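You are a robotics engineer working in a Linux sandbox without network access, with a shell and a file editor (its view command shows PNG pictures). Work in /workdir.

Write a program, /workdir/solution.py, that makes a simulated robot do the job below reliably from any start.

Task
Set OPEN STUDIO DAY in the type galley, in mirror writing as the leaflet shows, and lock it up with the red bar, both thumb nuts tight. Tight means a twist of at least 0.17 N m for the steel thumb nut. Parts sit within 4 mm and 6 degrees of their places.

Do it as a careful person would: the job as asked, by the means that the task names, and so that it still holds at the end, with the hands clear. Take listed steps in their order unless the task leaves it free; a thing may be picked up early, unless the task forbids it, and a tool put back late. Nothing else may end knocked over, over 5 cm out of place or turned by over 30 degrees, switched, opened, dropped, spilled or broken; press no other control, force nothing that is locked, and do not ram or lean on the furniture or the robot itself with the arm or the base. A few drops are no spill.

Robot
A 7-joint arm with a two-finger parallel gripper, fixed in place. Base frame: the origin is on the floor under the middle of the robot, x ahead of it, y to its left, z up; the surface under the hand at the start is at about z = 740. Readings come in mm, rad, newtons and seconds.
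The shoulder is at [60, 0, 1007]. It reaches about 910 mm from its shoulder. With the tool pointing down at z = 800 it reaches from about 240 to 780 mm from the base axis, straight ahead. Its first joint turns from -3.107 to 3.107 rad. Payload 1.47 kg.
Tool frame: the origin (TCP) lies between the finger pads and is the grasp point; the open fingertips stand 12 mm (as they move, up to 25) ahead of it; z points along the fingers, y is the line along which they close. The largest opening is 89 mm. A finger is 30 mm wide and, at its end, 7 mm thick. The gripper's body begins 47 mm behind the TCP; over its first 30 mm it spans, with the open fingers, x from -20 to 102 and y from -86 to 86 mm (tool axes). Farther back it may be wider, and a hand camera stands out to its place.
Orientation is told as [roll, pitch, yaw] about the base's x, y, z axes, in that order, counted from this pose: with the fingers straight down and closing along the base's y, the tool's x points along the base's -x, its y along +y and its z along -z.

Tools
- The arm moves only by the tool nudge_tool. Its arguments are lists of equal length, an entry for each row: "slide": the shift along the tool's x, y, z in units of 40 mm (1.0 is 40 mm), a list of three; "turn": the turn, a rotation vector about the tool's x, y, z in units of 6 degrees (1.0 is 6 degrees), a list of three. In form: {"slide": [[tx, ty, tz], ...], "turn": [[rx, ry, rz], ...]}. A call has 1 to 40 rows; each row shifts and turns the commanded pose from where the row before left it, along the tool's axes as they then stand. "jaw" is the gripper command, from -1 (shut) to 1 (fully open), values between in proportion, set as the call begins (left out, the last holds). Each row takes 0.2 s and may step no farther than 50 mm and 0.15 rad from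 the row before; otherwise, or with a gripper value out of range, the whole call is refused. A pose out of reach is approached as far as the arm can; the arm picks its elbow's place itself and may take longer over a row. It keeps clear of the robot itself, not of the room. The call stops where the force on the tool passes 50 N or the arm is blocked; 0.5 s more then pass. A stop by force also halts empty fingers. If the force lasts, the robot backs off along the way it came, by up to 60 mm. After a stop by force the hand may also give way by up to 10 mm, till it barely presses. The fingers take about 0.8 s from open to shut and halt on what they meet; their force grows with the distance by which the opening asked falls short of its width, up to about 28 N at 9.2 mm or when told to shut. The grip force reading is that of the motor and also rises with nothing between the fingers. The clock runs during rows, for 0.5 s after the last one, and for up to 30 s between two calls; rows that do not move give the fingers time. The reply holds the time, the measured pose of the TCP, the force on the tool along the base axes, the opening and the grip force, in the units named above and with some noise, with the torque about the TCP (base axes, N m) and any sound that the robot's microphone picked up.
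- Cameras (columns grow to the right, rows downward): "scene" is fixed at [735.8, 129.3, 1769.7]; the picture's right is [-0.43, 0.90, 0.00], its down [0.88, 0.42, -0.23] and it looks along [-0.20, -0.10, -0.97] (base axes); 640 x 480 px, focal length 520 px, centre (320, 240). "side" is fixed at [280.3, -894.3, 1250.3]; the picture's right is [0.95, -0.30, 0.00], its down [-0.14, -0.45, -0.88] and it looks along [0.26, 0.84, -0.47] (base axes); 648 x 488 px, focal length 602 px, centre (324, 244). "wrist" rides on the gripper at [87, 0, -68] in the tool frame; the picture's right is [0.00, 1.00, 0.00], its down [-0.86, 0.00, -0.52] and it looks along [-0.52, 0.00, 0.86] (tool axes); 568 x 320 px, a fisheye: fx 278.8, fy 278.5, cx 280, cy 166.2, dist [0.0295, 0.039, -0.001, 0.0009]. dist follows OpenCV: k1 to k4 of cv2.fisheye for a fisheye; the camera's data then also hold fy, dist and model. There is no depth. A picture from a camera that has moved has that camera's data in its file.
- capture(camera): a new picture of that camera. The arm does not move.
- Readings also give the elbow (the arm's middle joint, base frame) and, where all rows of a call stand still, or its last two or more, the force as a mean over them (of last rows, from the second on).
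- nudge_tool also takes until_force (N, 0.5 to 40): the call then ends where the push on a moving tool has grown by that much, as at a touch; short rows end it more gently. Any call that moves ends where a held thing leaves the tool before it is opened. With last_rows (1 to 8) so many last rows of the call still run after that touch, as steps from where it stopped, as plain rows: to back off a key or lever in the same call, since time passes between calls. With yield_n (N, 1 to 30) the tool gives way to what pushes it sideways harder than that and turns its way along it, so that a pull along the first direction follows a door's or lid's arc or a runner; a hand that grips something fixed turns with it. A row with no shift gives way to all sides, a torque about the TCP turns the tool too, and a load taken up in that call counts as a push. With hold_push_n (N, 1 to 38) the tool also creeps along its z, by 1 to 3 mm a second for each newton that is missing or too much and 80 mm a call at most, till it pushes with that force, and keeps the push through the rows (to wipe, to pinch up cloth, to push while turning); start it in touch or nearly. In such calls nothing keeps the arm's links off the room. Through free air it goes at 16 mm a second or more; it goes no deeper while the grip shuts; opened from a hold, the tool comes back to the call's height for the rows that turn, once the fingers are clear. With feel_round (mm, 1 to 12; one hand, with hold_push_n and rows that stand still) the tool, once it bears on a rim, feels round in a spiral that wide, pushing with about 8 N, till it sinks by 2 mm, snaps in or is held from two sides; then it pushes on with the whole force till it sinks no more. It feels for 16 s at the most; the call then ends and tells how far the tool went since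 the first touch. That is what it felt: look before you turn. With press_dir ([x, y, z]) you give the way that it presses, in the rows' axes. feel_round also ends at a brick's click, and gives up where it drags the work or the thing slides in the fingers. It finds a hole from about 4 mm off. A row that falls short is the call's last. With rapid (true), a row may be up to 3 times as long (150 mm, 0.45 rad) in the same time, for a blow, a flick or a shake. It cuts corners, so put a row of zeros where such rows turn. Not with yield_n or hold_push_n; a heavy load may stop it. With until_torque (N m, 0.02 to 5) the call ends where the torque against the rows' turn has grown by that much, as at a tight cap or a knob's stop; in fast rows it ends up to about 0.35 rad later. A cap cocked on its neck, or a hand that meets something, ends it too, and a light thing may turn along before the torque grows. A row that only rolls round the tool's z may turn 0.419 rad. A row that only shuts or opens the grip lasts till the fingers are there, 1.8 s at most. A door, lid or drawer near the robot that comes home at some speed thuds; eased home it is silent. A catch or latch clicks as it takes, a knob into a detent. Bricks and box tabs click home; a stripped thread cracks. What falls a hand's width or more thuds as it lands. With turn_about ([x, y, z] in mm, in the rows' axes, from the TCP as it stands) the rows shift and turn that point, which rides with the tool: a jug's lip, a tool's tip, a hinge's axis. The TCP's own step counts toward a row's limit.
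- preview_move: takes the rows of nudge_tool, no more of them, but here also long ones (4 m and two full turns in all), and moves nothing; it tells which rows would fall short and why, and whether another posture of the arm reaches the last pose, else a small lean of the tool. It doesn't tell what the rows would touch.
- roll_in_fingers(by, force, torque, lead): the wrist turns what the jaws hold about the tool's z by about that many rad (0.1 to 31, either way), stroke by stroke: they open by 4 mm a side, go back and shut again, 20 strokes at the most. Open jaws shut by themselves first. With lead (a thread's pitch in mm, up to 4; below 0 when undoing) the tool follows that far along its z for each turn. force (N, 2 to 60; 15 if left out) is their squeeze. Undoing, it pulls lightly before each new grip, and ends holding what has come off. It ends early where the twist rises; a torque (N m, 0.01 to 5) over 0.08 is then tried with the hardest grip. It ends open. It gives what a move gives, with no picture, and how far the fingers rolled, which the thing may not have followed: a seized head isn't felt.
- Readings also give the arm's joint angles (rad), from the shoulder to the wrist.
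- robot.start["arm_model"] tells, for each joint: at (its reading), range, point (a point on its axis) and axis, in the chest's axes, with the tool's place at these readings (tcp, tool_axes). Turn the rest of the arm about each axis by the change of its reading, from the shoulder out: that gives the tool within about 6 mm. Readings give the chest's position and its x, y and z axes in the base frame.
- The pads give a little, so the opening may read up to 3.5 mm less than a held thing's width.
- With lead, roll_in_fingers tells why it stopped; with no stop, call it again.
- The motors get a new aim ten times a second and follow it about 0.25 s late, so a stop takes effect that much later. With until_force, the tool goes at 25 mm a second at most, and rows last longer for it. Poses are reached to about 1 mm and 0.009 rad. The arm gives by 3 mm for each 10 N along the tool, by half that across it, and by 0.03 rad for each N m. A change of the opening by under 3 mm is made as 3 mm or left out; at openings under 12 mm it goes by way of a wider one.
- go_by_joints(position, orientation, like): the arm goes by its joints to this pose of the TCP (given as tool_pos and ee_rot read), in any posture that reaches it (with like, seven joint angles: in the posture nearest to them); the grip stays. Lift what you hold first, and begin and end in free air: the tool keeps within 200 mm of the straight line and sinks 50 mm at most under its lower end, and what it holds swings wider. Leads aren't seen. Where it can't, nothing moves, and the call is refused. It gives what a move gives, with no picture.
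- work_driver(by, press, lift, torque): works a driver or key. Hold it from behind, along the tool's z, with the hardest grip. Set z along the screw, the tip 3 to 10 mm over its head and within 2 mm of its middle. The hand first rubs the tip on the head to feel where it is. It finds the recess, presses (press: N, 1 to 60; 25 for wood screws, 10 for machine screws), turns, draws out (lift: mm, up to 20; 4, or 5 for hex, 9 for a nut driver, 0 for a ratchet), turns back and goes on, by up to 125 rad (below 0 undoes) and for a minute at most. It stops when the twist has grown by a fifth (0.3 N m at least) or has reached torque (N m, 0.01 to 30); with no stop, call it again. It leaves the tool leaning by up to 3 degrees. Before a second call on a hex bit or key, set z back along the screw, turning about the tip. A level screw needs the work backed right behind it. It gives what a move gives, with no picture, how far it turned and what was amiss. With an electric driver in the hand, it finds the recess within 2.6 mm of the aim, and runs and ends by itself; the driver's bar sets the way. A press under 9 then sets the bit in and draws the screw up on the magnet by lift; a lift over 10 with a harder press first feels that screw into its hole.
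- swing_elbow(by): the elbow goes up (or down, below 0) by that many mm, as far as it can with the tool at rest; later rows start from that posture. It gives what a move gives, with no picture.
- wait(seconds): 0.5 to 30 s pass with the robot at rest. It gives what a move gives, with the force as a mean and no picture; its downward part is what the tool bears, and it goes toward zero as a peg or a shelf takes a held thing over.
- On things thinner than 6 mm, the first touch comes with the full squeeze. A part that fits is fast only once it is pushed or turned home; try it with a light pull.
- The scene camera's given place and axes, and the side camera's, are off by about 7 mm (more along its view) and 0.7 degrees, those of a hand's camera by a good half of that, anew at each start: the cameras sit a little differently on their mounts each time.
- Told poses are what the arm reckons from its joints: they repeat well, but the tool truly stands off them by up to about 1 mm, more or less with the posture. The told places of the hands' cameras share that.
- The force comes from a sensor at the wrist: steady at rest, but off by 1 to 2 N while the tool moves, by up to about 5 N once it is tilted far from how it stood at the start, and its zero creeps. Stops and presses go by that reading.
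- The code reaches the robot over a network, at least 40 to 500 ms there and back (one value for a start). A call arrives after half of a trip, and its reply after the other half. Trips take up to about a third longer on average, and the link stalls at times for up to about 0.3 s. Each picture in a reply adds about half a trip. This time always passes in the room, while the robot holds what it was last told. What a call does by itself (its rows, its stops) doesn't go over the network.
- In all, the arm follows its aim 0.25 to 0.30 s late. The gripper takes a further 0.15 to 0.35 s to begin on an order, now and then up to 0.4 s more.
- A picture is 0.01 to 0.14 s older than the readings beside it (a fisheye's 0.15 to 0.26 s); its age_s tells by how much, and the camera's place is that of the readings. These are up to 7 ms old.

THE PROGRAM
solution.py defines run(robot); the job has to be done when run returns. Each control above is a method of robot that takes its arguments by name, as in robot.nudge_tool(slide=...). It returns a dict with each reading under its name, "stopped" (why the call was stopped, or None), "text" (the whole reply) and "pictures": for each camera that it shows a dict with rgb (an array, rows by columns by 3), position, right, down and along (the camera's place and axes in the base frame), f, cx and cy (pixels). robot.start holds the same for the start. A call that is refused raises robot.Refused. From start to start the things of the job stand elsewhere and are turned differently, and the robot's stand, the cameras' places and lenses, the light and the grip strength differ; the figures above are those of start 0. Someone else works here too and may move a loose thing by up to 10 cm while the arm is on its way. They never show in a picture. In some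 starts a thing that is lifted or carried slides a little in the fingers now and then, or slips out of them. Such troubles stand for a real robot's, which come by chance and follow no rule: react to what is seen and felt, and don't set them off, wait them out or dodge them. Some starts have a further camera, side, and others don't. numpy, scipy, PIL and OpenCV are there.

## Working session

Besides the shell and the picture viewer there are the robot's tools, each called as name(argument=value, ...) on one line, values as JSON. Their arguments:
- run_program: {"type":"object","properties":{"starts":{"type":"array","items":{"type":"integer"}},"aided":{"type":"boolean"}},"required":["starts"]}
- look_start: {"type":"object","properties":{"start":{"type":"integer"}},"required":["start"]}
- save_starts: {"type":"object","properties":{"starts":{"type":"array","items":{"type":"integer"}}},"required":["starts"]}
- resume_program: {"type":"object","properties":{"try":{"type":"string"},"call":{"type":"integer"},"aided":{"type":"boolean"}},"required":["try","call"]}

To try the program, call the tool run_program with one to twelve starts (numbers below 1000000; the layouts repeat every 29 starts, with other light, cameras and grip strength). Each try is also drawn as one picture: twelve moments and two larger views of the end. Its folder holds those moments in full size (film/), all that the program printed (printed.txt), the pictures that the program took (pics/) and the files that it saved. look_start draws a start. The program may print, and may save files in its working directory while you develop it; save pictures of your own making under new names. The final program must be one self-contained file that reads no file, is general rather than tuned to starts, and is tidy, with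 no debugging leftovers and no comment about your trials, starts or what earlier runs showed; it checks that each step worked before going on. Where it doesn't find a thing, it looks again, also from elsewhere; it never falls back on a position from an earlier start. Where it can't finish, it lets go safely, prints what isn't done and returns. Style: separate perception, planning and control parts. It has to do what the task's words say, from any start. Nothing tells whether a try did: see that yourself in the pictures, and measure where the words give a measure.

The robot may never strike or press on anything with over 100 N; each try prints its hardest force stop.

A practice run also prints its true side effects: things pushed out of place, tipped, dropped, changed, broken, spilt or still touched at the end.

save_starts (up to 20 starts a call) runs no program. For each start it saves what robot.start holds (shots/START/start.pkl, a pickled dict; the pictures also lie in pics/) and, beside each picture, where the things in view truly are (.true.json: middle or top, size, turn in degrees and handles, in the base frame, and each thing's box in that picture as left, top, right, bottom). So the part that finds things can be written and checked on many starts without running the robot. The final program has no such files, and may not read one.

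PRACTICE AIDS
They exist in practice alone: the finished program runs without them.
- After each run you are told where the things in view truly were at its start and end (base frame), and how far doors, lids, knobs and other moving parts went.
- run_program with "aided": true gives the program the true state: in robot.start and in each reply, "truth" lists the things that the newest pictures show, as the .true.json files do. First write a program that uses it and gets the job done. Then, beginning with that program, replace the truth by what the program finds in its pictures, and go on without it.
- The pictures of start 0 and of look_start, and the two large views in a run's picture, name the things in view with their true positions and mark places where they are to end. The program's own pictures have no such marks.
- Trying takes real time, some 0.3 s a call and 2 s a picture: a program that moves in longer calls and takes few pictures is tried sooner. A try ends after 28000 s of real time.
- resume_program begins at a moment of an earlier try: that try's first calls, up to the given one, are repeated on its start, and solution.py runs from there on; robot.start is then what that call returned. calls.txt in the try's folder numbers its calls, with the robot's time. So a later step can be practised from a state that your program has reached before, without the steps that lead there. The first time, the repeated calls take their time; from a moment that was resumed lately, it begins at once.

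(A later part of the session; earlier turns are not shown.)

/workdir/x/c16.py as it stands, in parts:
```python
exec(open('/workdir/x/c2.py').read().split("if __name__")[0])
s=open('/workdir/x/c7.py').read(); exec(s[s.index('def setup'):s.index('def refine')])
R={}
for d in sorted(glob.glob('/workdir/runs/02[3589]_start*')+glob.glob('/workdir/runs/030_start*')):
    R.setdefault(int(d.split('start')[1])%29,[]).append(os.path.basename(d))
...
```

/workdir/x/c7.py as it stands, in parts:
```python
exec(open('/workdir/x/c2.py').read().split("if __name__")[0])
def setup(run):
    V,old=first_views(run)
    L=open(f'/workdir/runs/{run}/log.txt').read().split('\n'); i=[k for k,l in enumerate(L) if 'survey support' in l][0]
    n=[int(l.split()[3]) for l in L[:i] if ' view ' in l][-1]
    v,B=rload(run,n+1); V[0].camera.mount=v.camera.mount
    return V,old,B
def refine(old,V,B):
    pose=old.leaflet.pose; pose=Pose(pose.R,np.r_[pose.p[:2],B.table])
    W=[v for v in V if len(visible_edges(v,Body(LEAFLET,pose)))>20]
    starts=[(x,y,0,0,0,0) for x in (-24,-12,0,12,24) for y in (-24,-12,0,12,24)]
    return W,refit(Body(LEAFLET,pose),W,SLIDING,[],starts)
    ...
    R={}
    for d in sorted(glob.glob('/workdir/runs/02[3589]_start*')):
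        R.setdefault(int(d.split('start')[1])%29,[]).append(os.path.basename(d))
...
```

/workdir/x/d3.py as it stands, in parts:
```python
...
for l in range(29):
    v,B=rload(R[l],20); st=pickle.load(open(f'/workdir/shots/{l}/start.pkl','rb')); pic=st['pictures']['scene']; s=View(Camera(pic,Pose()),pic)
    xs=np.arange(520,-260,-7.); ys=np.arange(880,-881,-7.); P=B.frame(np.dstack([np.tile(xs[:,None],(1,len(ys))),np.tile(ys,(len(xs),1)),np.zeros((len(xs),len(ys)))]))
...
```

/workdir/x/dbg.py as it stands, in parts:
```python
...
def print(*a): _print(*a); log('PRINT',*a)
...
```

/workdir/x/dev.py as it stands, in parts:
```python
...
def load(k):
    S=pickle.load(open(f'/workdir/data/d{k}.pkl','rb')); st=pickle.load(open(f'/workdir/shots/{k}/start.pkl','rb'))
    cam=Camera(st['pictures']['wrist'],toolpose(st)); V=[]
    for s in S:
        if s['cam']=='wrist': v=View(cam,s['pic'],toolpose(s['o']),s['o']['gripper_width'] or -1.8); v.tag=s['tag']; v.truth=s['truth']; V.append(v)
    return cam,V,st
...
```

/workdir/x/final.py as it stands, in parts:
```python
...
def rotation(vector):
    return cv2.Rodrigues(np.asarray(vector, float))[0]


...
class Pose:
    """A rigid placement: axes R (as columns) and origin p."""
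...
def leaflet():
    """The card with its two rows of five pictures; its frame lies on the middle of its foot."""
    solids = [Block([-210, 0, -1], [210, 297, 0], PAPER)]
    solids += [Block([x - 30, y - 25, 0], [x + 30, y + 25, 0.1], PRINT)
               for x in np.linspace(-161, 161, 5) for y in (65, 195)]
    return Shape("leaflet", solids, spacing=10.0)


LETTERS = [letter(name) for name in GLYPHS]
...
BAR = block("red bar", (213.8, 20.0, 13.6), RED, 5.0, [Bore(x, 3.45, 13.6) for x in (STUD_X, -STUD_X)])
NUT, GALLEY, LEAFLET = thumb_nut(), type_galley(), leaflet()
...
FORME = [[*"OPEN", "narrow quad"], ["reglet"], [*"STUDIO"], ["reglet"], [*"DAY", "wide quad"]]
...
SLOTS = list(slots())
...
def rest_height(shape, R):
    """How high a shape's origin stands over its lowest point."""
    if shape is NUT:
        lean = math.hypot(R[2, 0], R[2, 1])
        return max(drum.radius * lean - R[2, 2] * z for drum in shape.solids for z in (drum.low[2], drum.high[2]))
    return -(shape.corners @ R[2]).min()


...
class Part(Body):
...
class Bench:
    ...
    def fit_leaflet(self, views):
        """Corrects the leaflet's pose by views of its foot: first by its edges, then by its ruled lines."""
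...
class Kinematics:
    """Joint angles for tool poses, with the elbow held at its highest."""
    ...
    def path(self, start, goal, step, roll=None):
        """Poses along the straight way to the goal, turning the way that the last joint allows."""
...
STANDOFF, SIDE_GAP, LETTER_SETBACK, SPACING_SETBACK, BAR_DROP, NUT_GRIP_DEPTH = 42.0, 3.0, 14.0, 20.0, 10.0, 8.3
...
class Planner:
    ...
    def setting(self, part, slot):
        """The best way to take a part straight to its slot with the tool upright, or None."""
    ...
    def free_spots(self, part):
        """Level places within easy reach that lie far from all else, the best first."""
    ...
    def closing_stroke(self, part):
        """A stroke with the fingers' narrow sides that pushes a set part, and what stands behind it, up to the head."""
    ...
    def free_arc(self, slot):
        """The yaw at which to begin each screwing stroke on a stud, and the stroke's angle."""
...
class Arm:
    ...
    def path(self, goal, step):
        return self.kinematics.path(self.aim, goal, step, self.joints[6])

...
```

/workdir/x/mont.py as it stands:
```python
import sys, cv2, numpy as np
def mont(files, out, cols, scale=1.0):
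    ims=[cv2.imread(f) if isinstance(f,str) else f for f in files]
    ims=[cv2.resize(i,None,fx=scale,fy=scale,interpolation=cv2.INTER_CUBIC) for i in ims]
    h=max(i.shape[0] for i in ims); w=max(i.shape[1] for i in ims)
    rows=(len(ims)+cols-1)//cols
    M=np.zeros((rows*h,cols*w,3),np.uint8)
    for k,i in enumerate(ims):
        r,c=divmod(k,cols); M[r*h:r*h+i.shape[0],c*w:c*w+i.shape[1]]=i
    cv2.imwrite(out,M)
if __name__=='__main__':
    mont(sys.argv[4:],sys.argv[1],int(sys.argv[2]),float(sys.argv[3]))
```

View /workdir/x/o2.png

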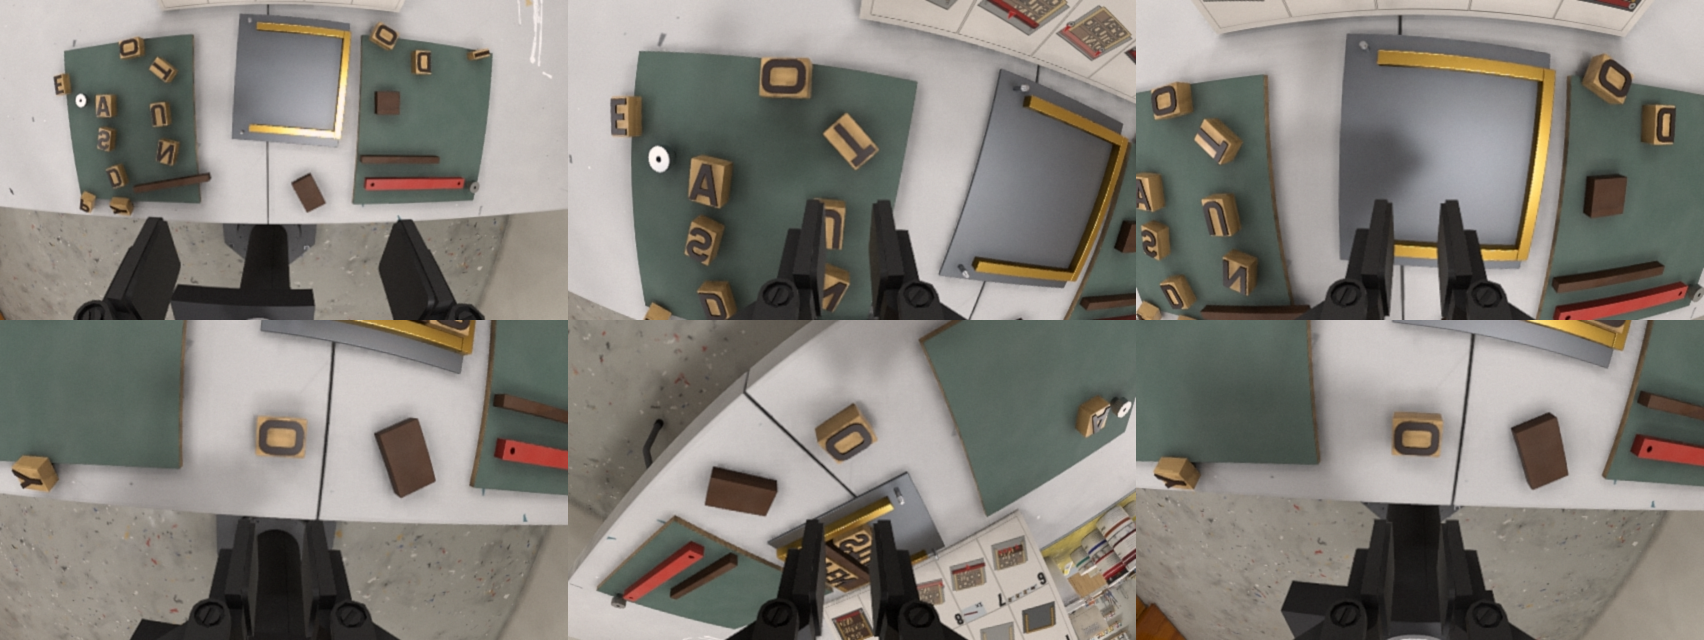

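save_starts(starts=[297])

```text
shots/297: start.pkl, pics/000_scene.true.json, pics/000_wrist.true.json, pics/000_side.true.json
```

```bash
cd /workdir && cat > x/c21.py <<'E'
exec(open('/workdir/x/c2.py').read().split("if __name__")[0])
s=open('/workdir/x/c7.py').read(); exec(s[s.index('def setup'):s.index('def refine')])
R={}
for d in sorted(glob.glob('/workdir/runs/02[3589]_start*')+glob.glob('/workdir/runs/030_start*')):
    R.setdefault(int(d.split('start')[1])%29,[]).append(os.path.basename(d))
for l in sorted(R)[int(sys.argv[1])::2]:
    for run in R[l][::-1]:
        try: V,old,B=setup(run); break
        except Exception as e: continue
    B.leaflet=old.leaflet; B.fit_leaflet(V); L=B.leaflet.pose; G=B.galley.pose
    P=Planner(B,Kinematics(pickle.load(open(f'/workdir/shots/{l}/start.pkl','rb'))),V[0].camera)
    B.parts=[]; spot=P.free_spots(Part(LETTERS[0],Pose(None,B.frame.p),[]))[0]
    def slack(test):
        last=None
        for by in (0,2,4,6,9,14):
            B.leaflet.pose=L@Pose(None,Z*by)
            try: ok=test()
            except Setback: ok=False
            if not ok: return -1 if last is None else last
            last=by
            if by==0:
                B.leaflet.pose=L@Pose(None,Z*14)
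                try:
                    if test(): return 14
                except Setback: pass
        return last
    out=[]
    for i,slot in enumerate(SLOTS):
        done=[Part(s.shape,G@Pose(None,s.place-Y*(LETTER_SETBACK if s.line==slot.line<len(FORME) else 0)),[],{},True,s) for s in SLOTS[:i]]
        def can_set():
            for yaw in (0,1.57,3.14,4.71):
                part=Part(slot.shape,Pose(rotation(Z*yaw),spot+Z*rest_height(slot.shape,np.eye(3))),[],{},True); B.parts=done+[part]
                if P.setting(part,slot): return True
        k=slack(can_set)
        if k<14: out.append(f'set{i}{slot.shape.name}:{k}')
        if slot.shape is NUT:
            k=slack(lambda:P.free_arc(slot))
            if k<14: out.append(f'arc{i}:{k}')
        elif slot.shape is not BAR:
            line=[Part(s.shape,G@Pose(None,s.place-Y*(LETTER_SETBACK if s.line==slot.line else 0)),[],{},True,s) for s in SLOTS if s.line<=slot.line]; B.parts=line
            k=slack(lambda:P.closing_stroke(line[i]))
            if k<14: out.append(f'push{i}:{k}')
    print(l,'gap %.0f'%((L.p-G.p)@np.cross(Z,L.R[:,0])),out,flush=True)
E
(timeout 560 python x/c21.py 0 > /tmp/a.txt 2>&1 & timeout 560 python x/c21.py 1 > /tmp/b.txt 2>&1; wait); sort -n /tmp/a.txt /tmp/b.txt
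```

```text
0 gap 159 []
1 gap 247 []
2 gap 209 []
3 gap 214 []
4 gap 143 []
5 gap 268 []
6 gap 171 []
7 gap 128 ['set4narrow quad:6', 'set10I:6', 'set11O:-1', 'arc19:-1']
8 gap 128 []
9 gap 159 []
10 gap 170 []
11 gap 247 []
12 gap 173 []
13 gap 165 []
14 gap 153 []
15 gap 194 []
16 gap 156 []
17 gap 170 []
18 gap 169 []
19 gap 165 []
20 gap 201 []
21 gap 211 []
22 gap 179 []
23 gap 167 []
24 gap 143 []
25 gap 168 []
26 gap 155 []
27 gap 159 []
28 gap 160 []
```

```bash
cd /workdir && ls src && cat src/46_planner.py && cat x/c21.py && cat x/c20.py
```

```text
00_head.py
10_geometry.py
20_solids.py
25_things.py
30_views.py
32_fitting.py
34_search.py
36_bench.py
40_kinematics.py
42_clearance.py
44_grips.py
46_planner.py
50_arm.py
52_scout.py
54_hand.py
56_job.py
# =============================================================================
# Planning: what to do next, and the ways there
# =============================================================================

TAKING_SPREAD, RELEASE_SPREAD, ROLLING_SPREAD, OVERTRAVEL, OVERHANG = 3.5, 2.5, 8.5, 2.5, 3.5
STANDOFF, SIDE_GAP, LETTER_SETBACK, SPACING_SETBACK, BAR_DROP, NUT_GRIP_DEPTH = 42.0, 3.0, 14.0, 20.0, 10.0, 8.3
EDGE_ROOM = 110.0
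TABLE_TOP = Shape("table", [Block([-2000, -2000, -100], [2000, 2000, 0])])
LEAFLET_ROOM = Shape("leaflet", [Block([-214, -8, -75], [214, 305, 5])])


@dataclass(eq=False)
class Transfer:
    """Take a part with a grip and set it down at a pose."""
    part: Part
    grip: Grip
    goal: Pose
    cost: float


@dataclass(eq=False)
class Stroke:
    """Push something by leading the fingers, at an opening, from one pose to another."""
    start: Pose
    end: Pose
    opening: float
    cost: float


def cheapest(plans):
    return min((plan for plan in plans if plan and np.isfinite(plan.cost)), key=lambda plan: plan.cost, default=None)


class Planner:
    def __init__(self, bench, kinematics, camera):
        self.bench, self.kinematics, self.camera = bench, kinematics, camera
        self.failed_takings = []

    def obstacles(self, without=()):
        bench = self.bench
        bodies = [Body(TABLE_TOP, Pose(None, Z * bench.table)), *bench.mats, *bench.parts, bench.galley,
                  bench.leaflet and Body(LEAFLET_ROOM, bench.leaflet.pose)]
        return [body for body in bodies if body and body not in without]

    def ease(self, rig, poses, without=()):
        """The cost of each pose for the arm and for the room that it leaves."""
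        return self.kinematics.strain(poses) + tightness(clearance(rig, poses, self.obstacles(without)))

    def in_reach(self, poses):
        """Whether the arm can come down to each pose, and rise from it again."""
        before = [pose @ Pose(None, -STANDOFF * Z) for pose in poses]
        tried = [*poses, *before, *(pose.shifted(Z * 55) for pose in poses)]
        return np.isfinite(self.kinematics.strain(tried)).reshape(3, -1).all(0)

    # ---- ways through the air

    def flying_height(self, without=()):
        tops = [part.corners[:, 2].max() for part in self.bench.parts if part not in without]
        return max([self.bench.table + 36, *tops]) + 12

    def route(self, start, goal, rig, without=()):
        """Waypoints that rise over everything, pass the leaflet and stay within reach."""
        obstacles, height = self.obstacles(without), self.flying_height(without)
        for extra, detour in itertools.product((0, 30, 80, 160), (False, True)):
            ends = [pose.shifted(Z * max(0, height + extra - lowest(rig, pose))) for pose in (start, goal)]
            points = [ends[0], *(self._drawn_in(end) for end in ends if detour), ends[1]]
            poses = [pose for a, b in itertools.pairwise(points) for pose in self.kinematics.path(a, b, 25)]
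            least = min(6, *clearance(rig, ends, obstacles)) - 0.5
            possible = np.isfinite(self.kinematics.strain(poses))
            if clearance(rig, poses, obstacles).min() > least and possible[min(possible.argmax(), 4):].all():
                break
        else:
            raise Setback("found no free way")
        return [point for point, onward in itertools.pairwise([*points, goal])
                if not point.is_near(onward) and not point.is_near(start)] + [goal]

    def _drawn_in(self, pose):
        """An upright pose at the same height, over the middle line of the bench."""
        frame = self.bench.frame
        place = frame([-40, 0.8 * frame.local(pose.p)[1], 0])
        return Pose(tool_axes(yaw_and_lean(pose.R)[0]), np.r_[place[:2], pose.p[2]])

    def way_inland(self, start, rig, without):
        """Waypoints that bring a load away from the table's edge before it is raised; none without need or room."""
        bench, short = self.bench, EDGE_ROOM - self.bench.inland(start.p)
        lifted = start.shifted(Z * (NUT_GRIP_DEPTH + 5 + max(0, bench.table + MAT_THICKNESS - lowest(rig, start))))
        for slant in (0, 0.6, -0.6) if short > 10 else ():
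            poses = self.kinematics.path(lifted, lifted.shifted(bench.frame.R @ [short, short * slant, 0]), 8)
            free = clearance(rig, poses, self.obstacles(without)).min() > 3
            if free and np.isfinite(self.kinematics.strain(poses)).all():
                return [lifted, poses[-1]]
        return []

    def viewpoints(self, target, distance, count=1, yaw=None, pitch=0.25):
        """Tool poses from which the hand's camera sees a place, each from another side."""
        outward = bearing(target - self.kinematics.shoulder)
        yaw = outward + math.pi if yaw is None else yaw
        sight = self.camera.mount.R @ [0, -math.sin(0.18), math.cos(0.18)]
        rig, poses, costs = moving_hand(FULL_OPENING), [], []
        for turn, tip, lean in itertools.product((0, 0.3, -0.3, 0.7, -0.7, 1.2, -1.2, 1.8, -1.8, 2.5, -2.5),
                                                 (0, -0.25, 0.25, 0.5), (0, 0.35, 0.7)):
            R = tool_axes(yaw + turn, heading(outward - math.pi / 2) * lean) @ rotation(Y * (pitch + tip))
            pose = Pose(R, target - R @ (self.camera.mount.p + sight * distance))
            poses.append(pose.shifted(Z * max(0, self.flying_height() + 14 - lowest(rig, pose))))
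            costs.append(0.4 * abs(turn) + 1.5 * (abs(tip) + lean))
        sides = unit([pose(self.camera.mount.p) - target for pose in poses])
        costs += self.kinematics.strain(poses) + np.where(sides[:, 2] > 0.5, 0, np.inf)
        costs[clearance(rig, poses, self.obstacles()) < AMPLE - 1] = np.inf
        chosen = []
        while len(chosen) < count and np.isfinite(costs.min()):
            chosen.append(poses[costs.argmin()])
            costs = costs + 4 * np.maximum(0, 0.75 - np.linalg.norm(sides - sides[costs.argmin()], axis=1))
        return chosen

    # ---- taking a part

    def takings(self, part, wanted, shallow=False, skews=(0,), without=()):
        """For each set of tool axes, the grips that are free where the part lies, with their costs."""
        choices = [Grip(Pose(axes, -25 * axes[:, 2]), 0, skew=skew)
                   for axes in grip_axes(part) if wanted(axes) for skew in skews]
        if not choices:
            return
        poses, obstacles = [choice.on(part) for choice in choices], self.obstacles([part, *without])
        efforts = self.kinematics.strain(poses) + [angle_between(pose.R[:, 2], -Z) for pose in poses]
        for effort, choice in sorted(zip(efforts, choices), key=lambda pair: pair[0]):
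            grips = grips_along(part.shape, choice.hold.R, shallow) if np.isfinite(effort) else []
            grips = [replace(grip, skew=choice.skew) for grip in grips]
            if grips:
                poses = [grip.on(part) for grip in grips]
                gaps = clearance(bare_hand(grips[0].span(part), TAKING_SPREAD), poses, obstacles)
                costs = effort + tightness(gaps - 0.6) + [self._misgiving(pose) for pose in poses]
                free = [replace(grip, cost=grip.cost + cost) for grip, cost in zip(grips, costs) if np.isfinite(cost)]
                free = free and list(itertools.compress(free, self.in_reach([grip.on(part) for grip in free])))
                if free:
                    yield sorted(free, key=lambda grip: grip.cost)

    def _misgiving(self, pose):
        """The cost of a taking that is like ones which went wrong, and no shallower."""
        likes = [(failed.inverse() @ pose) for failed in self.failed_takings]
        count = sum(length(like.p) < 50 and like.p[2] > -1.2 and min(abs(like.R[1, 1]), like.R[2, 2]) > 0.99
                    for like in likes)
        return count if count < 2 else np.inf

    def taking_spread(self, part, grip):
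        """How far the fingers may stand off the part as they come down; None if they have no room."""
        for spread, least in ((9, 2.5), (6, 2), (4.5, 1.5), (TAKING_SPREAD, 0.5)):
            if clearance(bare_hand(grip.span(part), spread), [grip.on(part)], self.obstacles([part]))[0] > least:
                return spread
        return None

    def burden(self, part):
        """A loose part that rests on this one, if there is any."""
        lifted = [part.pose.shifted(Z * rise) for rise in (6, 15, 25)]
        slim = [Body(block("core", part.shape.size - 3, PLAIN), Pose())]
        return next((other for other in self.bench.parts if other is not part and not other.slot
                     and not other.flat and other.pose.p[2] > part.pose.p[2]
                     and clearance(slim, lifted, [other]).min() <= 0), None)

    def blockers(self, part):
        """The loose parts that are in the way of the easiest grips on a part."""
        loose = [other for other in self.bench.parts if other is not part and not other.slot]
        for grip, *_ in itertools.islice(self.takings(part, lambda axes: True, True, without=loose), 4):
            rig = bare_hand(grip.width, TAKING_SPREAD)
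            yield from (other for other in loose if clearance(rig, [grip.on(part)], [other])[0] < 2)

    # ---- setting it in the galley

    def landing(self, slot):
        """Where a part is set down, in the galley's frame, and the gap that this leaves on its right."""
        if slot.shape is NUT:
            return np.r_[slot.place[:2], STUD_HEIGHT + NUT.high[2]], 0.0
        if slot.shape is BAR:
            return slot.place + Z * BAR_DROP, 0.0
        size, right, back = slot.shape.size, INNER_HALF_WIDTH, HEAD_WALL
        for part in self.bench.parts:
            if part.slot and part.slot.line <= slot.line:
                x, y, _ = self.bench.galley.pose.local(part.pose.p) - part.shape.size / 2
                right, back = (min(right, x), back) if part.slot.line == slot.line else (right, min(back, y))
        gap = min(SIDE_GAP, (right + INNER_HALF_WIDTH - size[0]) / 2)
        setback = LETTER_SETBACK if slot.shape in LETTERS else SPACING_SETBACK
        return [right - gap, back - setback, 0] + size * [-0.5, -0.5, 0.5], gap

    def setting_room(self, part, slot, turn, grips, height=0.0):
        """The hand's least clearance as it sets a part in its slot, turned so, with each of some like grips."""
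        place, gap = self.landing(slot)
        ends = [place] if slot.shape is REGLET else [place, place + X * gap]
        rig, obstacles = bare_hand(grips[0].width, RELEASE_SPREAD), self.obstacles([part])
        goals = [self.bench.galley.pose @ Pose(turn, end + Z * height) for end in ends]
        return np.min([clearance(rig, [goal @ grip.hold for grip in grips], obstacles) for goal in goals], 0)

    def setting_costs(self, slot, turn, grips, part):
        costs = sum(tightness(self.setting_room(part, slot, turn, grips, height)) for height in (0, 3))
        if slot.shape is NUT:
            depths = np.array([NUT.high[2] - grip.hold(Z * fingertip(grip.width))[2] for grip in grips])
            costs += np.where(depths > NUT_GRIP_DEPTH, np.inf, 0)
        if slot.shape is BAR:
            costs += [2.0 * (grip.hold.local(BAR.corners)[:, 0].max() > 84) for grip in grips]
        goal = self.bench.galley.pose @ Pose(turn, self.landing(slot)[0])
        return costs + self.kinematics.strain([goal @ grips[0].hold])

    def setting(self, part, slot):
        """The best way to take a part straight to its slot with the tool upright, or None."""
        def suits(turn, axes):
            return (turn @ axes)[2, 2] < -0.999 and (part.shape is NUT or abs((turn @ axes)[1, 1]) > 0.999)

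        turns, plans = spin_choices(part.shape), []
        for grips in itertools.islice(self.takings(part, lambda axes: any(suits(turn, axes) for turn in turns)), 4):
            for turn in (turn for turn in turns if suits(turn, grips[0].hold.R)):
                costs = self.setting_costs(slot, turn, grips, part) + [grip.cost for grip in grips]
                goal = self.bench.galley.pose @ Pose(turn, self.landing(slot)[0])
                grip = grips[costs.argmin()]
                plans.append(Transfer(part, grip, goal, costs.min() + self._swing(grip.on(part), goal @ grip.hold)))
        return cheapest(plans)

    def _swing(self, start, goal):
        return 0.1 * abs(np.diff(self.kinematics.solve([start, goal])[0][:, 6])[0])

    # ---- laying it down elsewhere, the right way up

    def free_spots(self, part):
        """Level places within easy reach that lie far from all else, the best first."""
        bench = self.bench
        extent = bench.frame.local(np.vstack([mat.corners for mat in bench.mats]))
        grid = np.meshgrid(*(spaced(extent[:, i].min() + 30, extent[:, i].max() - 30, 16) for i in (0, 1)), [0])
        spots = bench.frame(np.stack(grid, -1).reshape(-1, 3))
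        spots[:, 2] = bench.ground(spots)
        reach = np.linalg.norm((spots - self.kinematics.shoulder)[:, :2], axis=1)
        level = np.all(bench.ground(spots[:, None] + ring(12) * 38) == spots[:, 2:], 1)
        room = room_round(spots + 8 * Z, [body for body in bench.things if body is not part])
        worth = (np.minimum(room, 40 + 1.5 * part.shape.radius) - 0.04 * np.linalg.norm(spots - part.pose.p, axis=1)
                 - 0.3 * np.maximum(np.abs(reach - 470) - 90, 0))
        chosen = []
        for index in np.argsort(-worth):
            if level[index] and room[index] > 25 and all(length(spots[index] - spot) > 45 for spot in chosen):
                chosen.append(spots[index])
        return chosen[:7]

    def _lyings(self, shape, axes):
        """Ways to lay down a part that is held with these axes: its rotation, the face then up, and a cost."""
        closing, approach = axes[:, 1], axes[:, 2]
        square = Z if abs(closing[2]) < 0.5 else X
        for quarter in range(4):
            up = rotation(closing * quarter * math.pi / 2) @ square
            for short in (0, 0.13, 0.26, 0.39)[:3 + (shape is NUT)] if shape.size @ np.abs(up) < 50 else ():
                held_up = rotation(unit(np.cross(up, -approach)) * short) @ up
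                lean = angle_between(held_up, -approach)
                if lean < STEEPEST_PITCH and (short == 0 or lean > 0.3):
                    yield rotation_between(held_up, Z), up, lean + 3.5 * short

    def laying(self, part, grips, spots, worst):
        """The best way to lay a part down with one of some grips of the same axes, or None."""
        shape, plans = part.shape, []
        rig, obstacles = bare_hand(grips[0].width, 5), self.obstacles([part])
        margin = [Body(block("margin", shape.size + 24, PLAIN), Pose())]
        things = [body for body in self.bench.things if body is not part]
        for R, up, cost in self._lyings(shape, grips[0].hold.R):
            if wrongness(shape, up) > worst:
                continue
            goals = [Pose(spin @ R, spot + Z * rest_height(shape, R)) for spot in spots for spin in spins(16)]
            ranks = np.repeat(np.arange(len(spots)), 16)
            level = [np.ptp(self.bench.ground(goal(margin[0].shape.corners))) == 0
                     and self._on_table(goal(shape.corners)) for goal in goals]
            ahead = [goal @ grips[0].hold for goal in goals]
            costs = (cost + 0.1 * ranks + self.kinematics.strain(ahead) + np.where(level, 0, np.inf)
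                     + tightness(clearance(margin, goals, things)))
            for index in np.argsort(costs)[:24]:
                if np.isfinite(costs[index]) and self.in_reach([ahead[index]])[0]:
                    each = tightness(clearance(rig, [goals[index] @ grip.hold for grip in grips], obstacles) - 0.6)
                    each += [grip.cost for grip in grips]
                    if np.isfinite(each.min()):
                        plans.append(Transfer(part, grips[each.argmin()], goals[index], costs[index] + each.min()))
                        break
        return cheapest(plans)

    def _on_table(self, points):
        extent = self.bench.frame.local(np.vstack([mat.corners for mat in self.bench.mats]))[:, :2]
        points = self.bench.frame.local(points)[:, :2]
        return np.all((points > extent.min(0) + 10) & (points < extent.max(0) - 10))

    def relaying(self, part, righting):
        """The best way to move a part to a free place, with righting a quarter turn nearer to upright."""
        def suits(axes):
            return any(wrongness(shape, up) <= worst for _, up, _ in self._lyings(shape, axes))

        shape, spots, best = part.shape, self.free_spots(part), None
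        worst = wrongness(shape, upper_face(part.pose.R)) - righting
        for skew in (0,) if shape in (NUT, REGLET, BAR) or righting else (0, 0.26, 0.45):
            for grips in self.takings(part, suits, True, {skew, -skew}):
                if best and best.cost < grips[0].cost + 0.3:
                    break
                best = cheapest([best, self.laying(part, grips, spots, worst)])
            if best:
                break
        return best

    def tipping(self, part):
        """A way to lay a long part over a mat's edge, from where it rolls off its side onto its foot."""
        bench, shape = self.bench, part.shape
        lying = Pose(rotation_between(upper_face(part.pose.R), Z))
        goals = [Pose(mat.pose.R @ side, mat.pose(side @ [along, reach + OVERHANG, BOARD.high[2]]))
                 for mat in bench.mats for side in spins(4) if (mat.pose.R @ side @ Y) @ bench.frame.R[:, 0] > -0.5
                 for span, reach in [np.abs(side.T @ BOARD.high)[:2]]
                 for along in spaced(-1, 1, 0.25) * max(0, span - shape.high[0])]
        room = [Body(Shape("room", [Block([shape.low[0] - 5, -20, 0], [shape.high[0] + 5, 40, 10])]), Pose())]
        things = [body for body in bench.things if body is not part]
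        goals = [goal @ Pose(spin, Z * rest_height(shape, lying.R)) @ lying
                 for goal, gap in zip(goals, clearance(room, goals, things)) if gap > 1 for spin in spins(2)]
        plans = []
        for grips in self.takings(part, lambda axes: (lying.R @ axes)[2, 2] < -0.98, shallow=True) if goals else []:
            poses = [goal @ grips[0].hold for goal in goals]
            costs = self.ease(bare_hand(grips[0].width, ROLLING_SPREAD), poses, [part])
            costs += np.where(self.in_reach(poses), 0, np.inf)
            costs += 30 / (10 + room_round([goal.p for goal in goals], things))
            plans.append(Transfer(part, grips[0], goals[costs.argmin()], grips[0].cost + costs.min()))
        return cheapest(plans)

    # ---- pushing lines home, and turning the nuts

    def closing_stroke(self, part):
        """A stroke with the fingers' narrow sides that pushes a set part, and what stands behind it, up to the head."""
        galley, way = self.bench.galley.pose, self.bench.galley.pose.R[:, 1]
        pushed = [other for other in self.bench.parts if other.slot]
        front = min(galley.local(other.corners)[:, 1].min() for other in pushed)
        x, end = galley.local(part.pose.p)[0], part.slot.place[1] - part.shape.high[1] + OVERTRAVEL
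        opening, strokes = 70 if part.shape is REGLET else 0, []
        places = galley([[x, y - FINGER_HALF_WIDTH, 6 + fingertip(opening)] for y in (front - 5, end)])
        for half_turn in (0, math.pi):
            poses = [Pose(tool_axes(bearing(way) + half_turn), place) for place in places]
            cost = self.ease(bare_hand(opening), poses[:1])[0] + self.ease(bare_hand(opening), poses, pushed).max()
            strokes.append(Stroke(*poses, opening, cost))
        return cheapest(strokes)

    def free_arc(self, slot):
        """The yaw at which to begin each screwing stroke on a stud, and the stroke's angle."""
        top = self.bench.galley.pose(slot.place) + Z * (NUT.high[2] + fingertip(2 * NUT_RADIUS))
        yaws = bearing(top - self.kinematics.shoulder) + math.pi - np.linspace(-2.7, 2.7, 37)
        poses = [Pose(tool_axes(yaw), top) for yaw in yaws]
        free = np.isfinite(self.kinematics.strain(poses))
        free &= clearance(bare_hand(2 * NUT_RADIUS, 7), poses, [Body(LEAFLET_ROOM, self.bench.leaflet.pose)]) > 8
        arcs = [(last - first, -abs(first + last - 36), first) for first in range(37)
                for last in range(first + 4, min(first + 21, 37)) if free[first:last + 1].all()]
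        if not arcs:
            raise Setback("there is no room to turn the nut")
        steps, _, first = max(arcs)
        return yaws[first], steps * (yaws[0] - yaws[1])


exec(open('/workdir/x/c2.py').read().split("if __name__")[0])
s=open('/workdir/x/c7.py').read(); exec(s[s.index('def setup'):s.index('def refine')])
R={}
for d in sorted(glob.glob('/workdir/runs/02[3589]_start*')+glob.glob('/workdir/runs/030_start*')):
    R.setdefault(int(d.split('start')[1])%29,[]).append(os.path.basename(d))
for l in sorted(R)[int(sys.argv[1])::2]:
    for run in R[l][::-1]:
        try: V,old,B=setup(run); break
        except Exception as e: continue
    B.leaflet=old.leaflet; B.fit_leaflet(V); L=B.leaflet.pose; G=B.galley.pose
    P=Planner(B,Kinematics(pickle.load(open(f'/workdir/shots/{l}/start.pkl','rb'))),V[0].camera)
    B.parts=[]; spot=P.free_spots(Part(LETTERS[0],Pose(None,B.frame.p),[]))[0]
    def slack(test):
        last=None
        for by in (0,2,4,6,9,14):
            B.leaflet.pose=L@Pose(None,Z*by)
            try: ok=test()
            except Setback: ok=False
            if not ok: return -1 if last is None else last
            last=by
            if by==0:
                B.leaflet.pose=L@Pose(None,Z*14)
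                try:
                    if test(): return 14
                except Setback: pass
        return last
    out=[]
    for i,slot in enumerate(SLOTS):
        done=[Part(s.shape,G@Pose(None,s.place-Y*(LETTER_SETBACK if s.line==slot.line<len(FORME) else 0)),[],{},True,s) for s in SLOTS[:i]]
        def can_set():
            for yaw in (0,1.57,3.14,4.71):
                part=Part(slot.shape,Pose(rotation(Z*yaw),spot+Z*rest_height(slot.shape,np.eye(3))),[],{},True); B.parts=done+[part]
                if P.setting(part,slot): return True
        k=slack(can_set)
        if k<14: out.append(f'set{i}{slot.shape.name}:{k}')
        if slot.shape is NUT:
            k=slack(lambda:P.free_arc(slot))
            if k<14: out.append(f'arc{i}:{k}')
        elif slot.shape is not BAR:
            line=[Part(s.shape,G@Pose(None,s.place-Y*(LETTER_SETBACK if s.line==slot.line else 0)),[],{},True,s) for s in SLOTS if s.line<=slot.line]; B.parts=line
            k=slack(lambda:P.closing_stroke(line[i]))
            if k<14: out.append(f'push{i}:{k}')
    print(l,'gap %.0f'%((L.p-G.p)@np.cross(Z,L.R[:,0])),out,flush=True)
exec(open('/workdir/x/dev.py').read())
v,B,P=rplanner('023_start36',119)
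O=[p for p in B.parts if p.name=='O' and not p.slot][0]; slot=SLOTS[11]
print('leaflet',B.leaflet.pose.p,'galley',B.galley.pose.p,'O',O.pose.p)
R=rotation(Z*math.radians(-90.1))@rotation(X*LEAFLET_LEAN)
for x in (790,785,782,779,776,773):
    B.leaflet.pose=Pose(R,np.r_[x,-42,B.table]); t=P.setting(O,slot)
    print(x,t and (float(round(t.cost,2)),t.grip.hold.p,t.grip.depth,[float(round(clearance(bare_hand(t.grip.width,RELEASE_SPREAD),[t.goal@t.grip.hold],[b])[0],1)) for b in P.obstacles([O]) if b.name=='leaflet']))
B.leaflet.pose=Pose(R,np.r_[779,-42,B.table])
place,gap=P.landing(slot); print(B.galley.pose(place),gap)
for turn in spin_choices(O.shape):
    for grips in itertools.islice(P.takings(O,lambda a:(turn@a)[2,2]<-.999 and abs((turn@a)[1,1])>.999),4):
        goal=B.galley.pose@Pose(turn,place); g=grips[0]
        print(np.degrees(yaw_and_lean((goal@g.hold).R)[0]).round(),'strain',P.kinematics.strain([goal@g.hold]),'room',P.setting_room(O,slot,turn,grips).max().round(1),
          'leaflet',max(clearance(bare_hand(g.width,RELEASE_SPREAD),[goal@q.hold for q in grips],[Body(LEAFLET_ROOM,B.leaflet.pose)])).round(1))
```

```bash
cd /workdir && cat src/42_clearance.py src/40_kinematics.py && grep -n "free_arc\|LEAFLET_ROOM" src/*.py && cat x/dev.py && ls runs | tail -15
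```

```text
# =============================================================================
# Planning: clearance
# =============================================================================

AMPLE = 12.0


def boxes(bodies):
    """The axes, centres and half sizes of all the bodies' solids."""
    solids = [(body.pose, solid) for body in bodies for solid in body.shape.solids]
    return (np.array([pose.R for pose, _ in solids]),
            np.array([pose((solid.low + solid.high) / 2) for pose, solid in solids]),
            np.array([(solid.high - solid.low) / 2 for _, solid in solids]))


def box_gaps(axes, offset, half, other_half):
    """The widest gap along any separating axis; axes and offset give each other box in its partner's frame."""
    own, other = np.broadcast_to(np.eye(3), axes.shape), axes.transpose(0, 2, 1)
    ways = np.hstack([own, other, unit(np.cross(own[:, :, None], other[:, None])).reshape(-1, 9, 3)])
    gaps = (np.abs(ways @ offset[..., None]) - np.abs(ways) @ half[..., None]
            - np.abs(ways @ axes) @ other_half[..., None])
    return gaps.max((1, 2))


def clearance(rig, poses, obstacles):
    """For each pose, the least gap between the obstacles and the bodies that ride on it."""
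    least = np.full(len(poses), AMPLE)
    if not obstacles or not poses:
        return least
    (R, centre, half), (fixed_R, fixed_centre, fixed_half) = boxes(rig), boxes(obstacles)
    turns, places = np.array([pose.R for pose in poses]), np.array([pose.p for pose in poses])
    R, centre = turns[:, None] @ R, centre @ turns.transpose(0, 2, 1) + places[:, None]
    extent, fixed_extent = dot(np.abs(R), half[:, None]), dot(np.abs(fixed_R), fixed_half[:, None])
    near = np.abs(centre[:, :, None] - fixed_centre) < extent[:, :, None] + fixed_extent + AMPLE
    n, m, k = np.nonzero(near.all(-1))
    inward = R[n, m].transpose(0, 2, 1)
    offset = dot(inward, (fixed_centre[k] - centre[n, m])[:, None])
    np.minimum.at(least, n, box_gaps(inward @ fixed_R[k], offset, half[m], fixed_half[k]))
    return least


def room_round(points, bodies):
    """How far each point is from the nearest of some bodies."""
    gaps = [np.maximum(body.shape.low - body.pose.local(points), body.pose.local(points) - body.shape.high)
            for body in bodies]
    return np.linalg.norm(np.maximum(gaps, 0), axis=-1).min(0)


def lowest(rig, pose):
    """The height of the lowest point of the bodies that ride on a pose."""
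    R, centre, half = boxes(rig)
    return np.min(pose(centre)[:, 2] - dot(np.abs(pose.R[2] @ R), half))


def bare_hand(opening=0.0, spread=0.0):
    return [Body(hand(opening, spread), Pose())]


def moving_hand(widest):
    """The room that the hand takes at any opening up to the widest."""
    return bare_hand(17, max(0, widest - 17) / 2)


# =============================================================================
# Planning: the arm
# =============================================================================


class Kinematics:
    """Joint angles for tool poses, with the elbow held at its highest."""

    ELBOW_SWING, ELBOW, ELBOW_RANGE = 2, 3, (0.7, 3.02)

    def __init__(self, start):
        model = start["arm_model"]
        chest = Pose(np.array(start["chest axes"]).T, start["chest position"])
        self.rest = np.array(model["at"])
        self.points = chest(model["point"])
        self.axes = unit(np.array(model["axis"]) @ chest.R.T)
        self.tool = chest @ Pose(np.array(model["tool_axes"]).T, model["tcp"])
        self.shoulder = self.points[0]

    def forward(self, q):
        """Tool axes and places, and the joints' axes and places, for rows of joint angles."""
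        R, p = np.tile(np.eye(3), (len(q), 1, 1)), np.zeros((len(q), 3))
        axes, points = [], []
        for axis, point, angle in zip(self.axes, self.points, (q - self.rest).T):
            axes.append(R @ axis)
            points.append(R @ point + p)
            R = R @ Rotation.from_rotvec(np.outer(angle, axis)).as_matrix()
            p = points[-1] - R @ point
        return R @ self.tool.R, R @ self.tool.p + p, np.stack(axes, 1), np.stack(points, 1)

    def solve(self, poses):
        """Joint angles for each pose, and whether they reach it."""
        goal_R = np.array([pose.R for pose in poses])
        goal_p = np.array([pose.p for pose in poses])
        q = np.tile([0.0, 0.3, 0.0, 1.8, 0.0, 1.0, 0.0], (len(poses), 1))
        q[:, 0] = [bearing(pose.p - 200 * pose.R[:, 2] - self.shoulder) for pose in poses]
        q[:, 6] = [wrap(base + math.pi - yaw_and_lean(R)[0]) for base, R in zip(q[:, 0], goal_R)]
        for _ in range(25):
            R, p, axes, points = self.forward(q)
            turn = Rotation.from_matrix(goal_R @ R.transpose(0, 2, 1)).as_rotvec()
            error = np.hstack([(goal_p - p) / 300, turn])
            if np.abs(error).max() < 1e-3:
                break
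            J = np.concatenate([np.cross(axes, p[:, None] - points) / 300, axes], 2)
            J[:, self.ELBOW_SWING] = 0
            gain = np.linalg.solve(J.transpose(0, 2, 1) @ J + 1e-4 * np.eye(6), error[..., None])
            step = (J @ gain)[..., 0]
            q += step / np.maximum(1, np.abs(step).max(1, keepdims=True) / 0.4)
        q[:, 6] = wrap(q[:, 6])
        return q, np.abs(error).max(1) < 3e-3

    def strain(self, poses):
        """How awkward each pose is for the arm: 0 is easy, infinite is out of the question."""
        q, reached = self.solve(poses)
        elbow, forearm, wrist, roll = q[:, self.ELBOW], np.abs(q[:, 4]), q[:, 5], np.abs(q[:, 6])
        possible = (reached & (elbow == np.clip(elbow, *self.ELBOW_RANGE)) & (forearm < 2.2) & (wrist < 2.8)
                    & (wrist > 0.1 + 0.2 * np.minimum(forearm, 1.0)) & (np.abs(q[:, 1]) < 1.7) & (roll < 3.0))
        cost = (2.0 * np.maximum(0, 1.0 - elbow) + 3.0 * np.maximum(0, 0.5 - wrist)
                + 2.5 * np.maximum(0, roll - 2.6) + 0.5 * np.maximum(0, forearm - 1.0))
        return np.where(possible, cost, np.inf)

    def path(self, start, goal, step, roll=None):
        """Poses along the straight way to the goal, turning the way that the last joint allows."""
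        (yaw, lean), (goal_yaw, goal_lean) = yaw_and_lean(start.R), yaw_and_lean(goal.R)
        turn = wrap(goal_yaw - yaw)
        swing = wrap(bearing(goal.p - self.shoulder) - bearing(start.p - self.shoulder))
        if abs(turn - swing) > 0.05:
            first, last = self.solve([start, goal])[0][:, 6]
            first = first if roll is None else roll + wrap(first - roll)
            last = first + swing - turn + wrap(last - first - swing + turn)
            if abs(last) > math.pi + 0.1:
                turn += math.copysign(math.tau, last)
        count = math.ceil(max(length(goal.p - start.p) / step, (abs(turn) + length(goal_lean - lean)) / 0.14, 1))
        return [Pose(tool_axes(yaw + turn * t, lean + (goal_lean - lean) * t), start.p + (goal.p - start.p) * t)
                for t in np.arange(1, count + 1) / count]


src/46_planner.py:9:LEAFLET_ROOM = Shape("leaflet", [Block([-214, -8, -75], [214, 305, 5])])
src/46_planner.py:42:                  bench.leaflet and Body(LEAFLET_ROOM, bench.leaflet.pose)]
src/46_planner.py:333:    def free_arc(self, slot):
src/46_planner.py:339:        free &= clearance(bare_hand(2 * NUT_RADIUS, 7), poses, [Body(LEAFLET_ROOM, self.bench.leaflet.pose)]) > 8
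src/54_hand.py:239:        part, (yaw, stroke) = self.part, self.planner.free_arc(slot)
src/54_hand.py:267:        (yaw, stroke), thread = self.planner.free_arc(slot), STUD_HEIGHT - BAR.size[2]
import sys,pickle,time,glob,os
for f in sorted(glob.glob('/workdir/src/*.py')): exec(compile(open(f).read(),f,'exec'))
from mont import mont
def log(*a): pass
np.set_printoptions(precision=2,suppress=True,linewidth=200)
def toolpose(o): return Pose(Rotation.from_euler('xyz',o['ee_rot']).as_matrix()@POINTING_DOWN,o['tool_pos'])
def load(k):
    S=pickle.load(open(f'/workdir/data/d{k}.pkl','rb')); st=pickle.load(open(f'/workdir/shots/{k}/start.pkl','rb'))
    cam=Camera(st['pictures']['wrist'],toolpose(st)); V=[]
    for s in S:
        if s['cam']=='wrist': v=View(cam,s['pic'],toolpose(s['o']),s['o']['gripper_width'] or -1.8); v.tag=s['tag']; v.truth=s['truth']; V.append(v)
    return cam,V,st
def bgr(v,g=0.7): return (255*(np.clip(v.colour[:,:,::-1],0,255)/255.)**g).astype('uint8')
def draw(v,bodies,z=2,g=0.7,box=None,label=False,others=()):
    im=cv2.resize(bgr(v,g),None,fx=z,fy=z,interpolation=cv2.INTER_CUBIC)
    for b in bodies:
        for u in v.project(b.pose(visible_edges(v,b,others)['point'])): cv2.circle(im,tuple(np.int32((u+.5)*z*8-4)),5,(255,0,255),-1,cv2.LINE_AA,3)
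        if label: cv2.putText(im,b.name[:2],tuple(np.int32(np.clip(v.project(b.pose.p+20*Z)*z,-99,9999))),0,0.5,(0,255,255),1)
    if box is not None:
        u=np.int32(v.project(np.array(box[0],float))*z); h=int(box[1]*z)
        im=cv2.getRectSubPix(im,(2*h,2*h),(float(u[0]),float(u[1])))
    return im
def rload(run,n):
    d=pickle.load(open(f'/workdir/runs/{run}/v{n:03d}.pkl','rb')); pic=dict(d['pic']); pic['rgb']=cv2.imdecode(pic['rgb'],1)
    tool=Pose(*d['tool']); cam=Camera(pic,tool); cam.balance=d['balance']; s=d['state']; cam.mount=Pose(*s['mount'])
    v=View(cam,pic,tool,d['opening']); v.truth=d['truth']; v.pic=pic
    B=Bench(); B.table=s['table']; B.frame=s['frame'] and Pose(*s['frame']); B.mats=[Body(BOARD,Pose(R,p)) for _,R,p in s['mats']]
    if s['galley']: B.galley=Body(GALLEY,Pose(*s['galley'][1:]))
    if s['leaflet']: B.leaflet=Body(LEAFLET,Pose(*s['leaflet'][1:]))
    B.parts=[Part(SHAPES[nm],Pose(R,p),[v],{},flat,None if k is None else SLOTS[k]) for nm,R,p,flat,k in s['parts']]
    return v,B
def inhand(v,B): return min(B.parts,key=lambda p:length(p.pose.p-v.tool.p))
def tname(t):
    n=t['name']
    if 'letter' in n: return n.split()[2].upper()
    for k,o in (('narrow','narrow quad'),('wide','wide quad'),('reglet','reglet'),('bar','red bar'),('nut','nut'),('galley','galley')):
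        if k in n: return o
def cmp(v,B,only=None):
    G=B.galley.pose
    for t in v.truth or []:
        nm=tname(t); c=np.array(t['centre'])
        if nm=='galley': print('  galley',G.p+8*Z-c,np.degrees(bearing(G.R[:,0])),t['yaw']); continue
        P=[p for p in B.parts if p.name==nm]
        if not P: continue
        p=min(P,key=lambda p:length(p.pose.p-c))
        if only is None or only(p): print('  ',nm,'est',G.local(p.pose.p),'true',G.local(c),'tilt',t['tilt'],'yaw',t['yaw'])
def rviews(run,ns):
    out=[rload(run,n) for n in ns]; cam=out[-1][0].camera
    for v,_ in out: v.camera=cam
    return [v for v,_ in out],out[-1][1]
def rplanner(run,n):
    v,B=rload(run,n); k=int(run.split('start')[1])%29
    st=pickle.load(open(f'/workdir/shots/{k}/start.pkl','rb'))
    return v,B,Planner(B,Kinematics(st),v.camera)
037_start289
038_start285
039_start285
040_start290
040_start291
040_start293
040_start295
040_start297
040_start299
040_start301
040_start302
040_start304
040_start306
040_start310
040_start314
```

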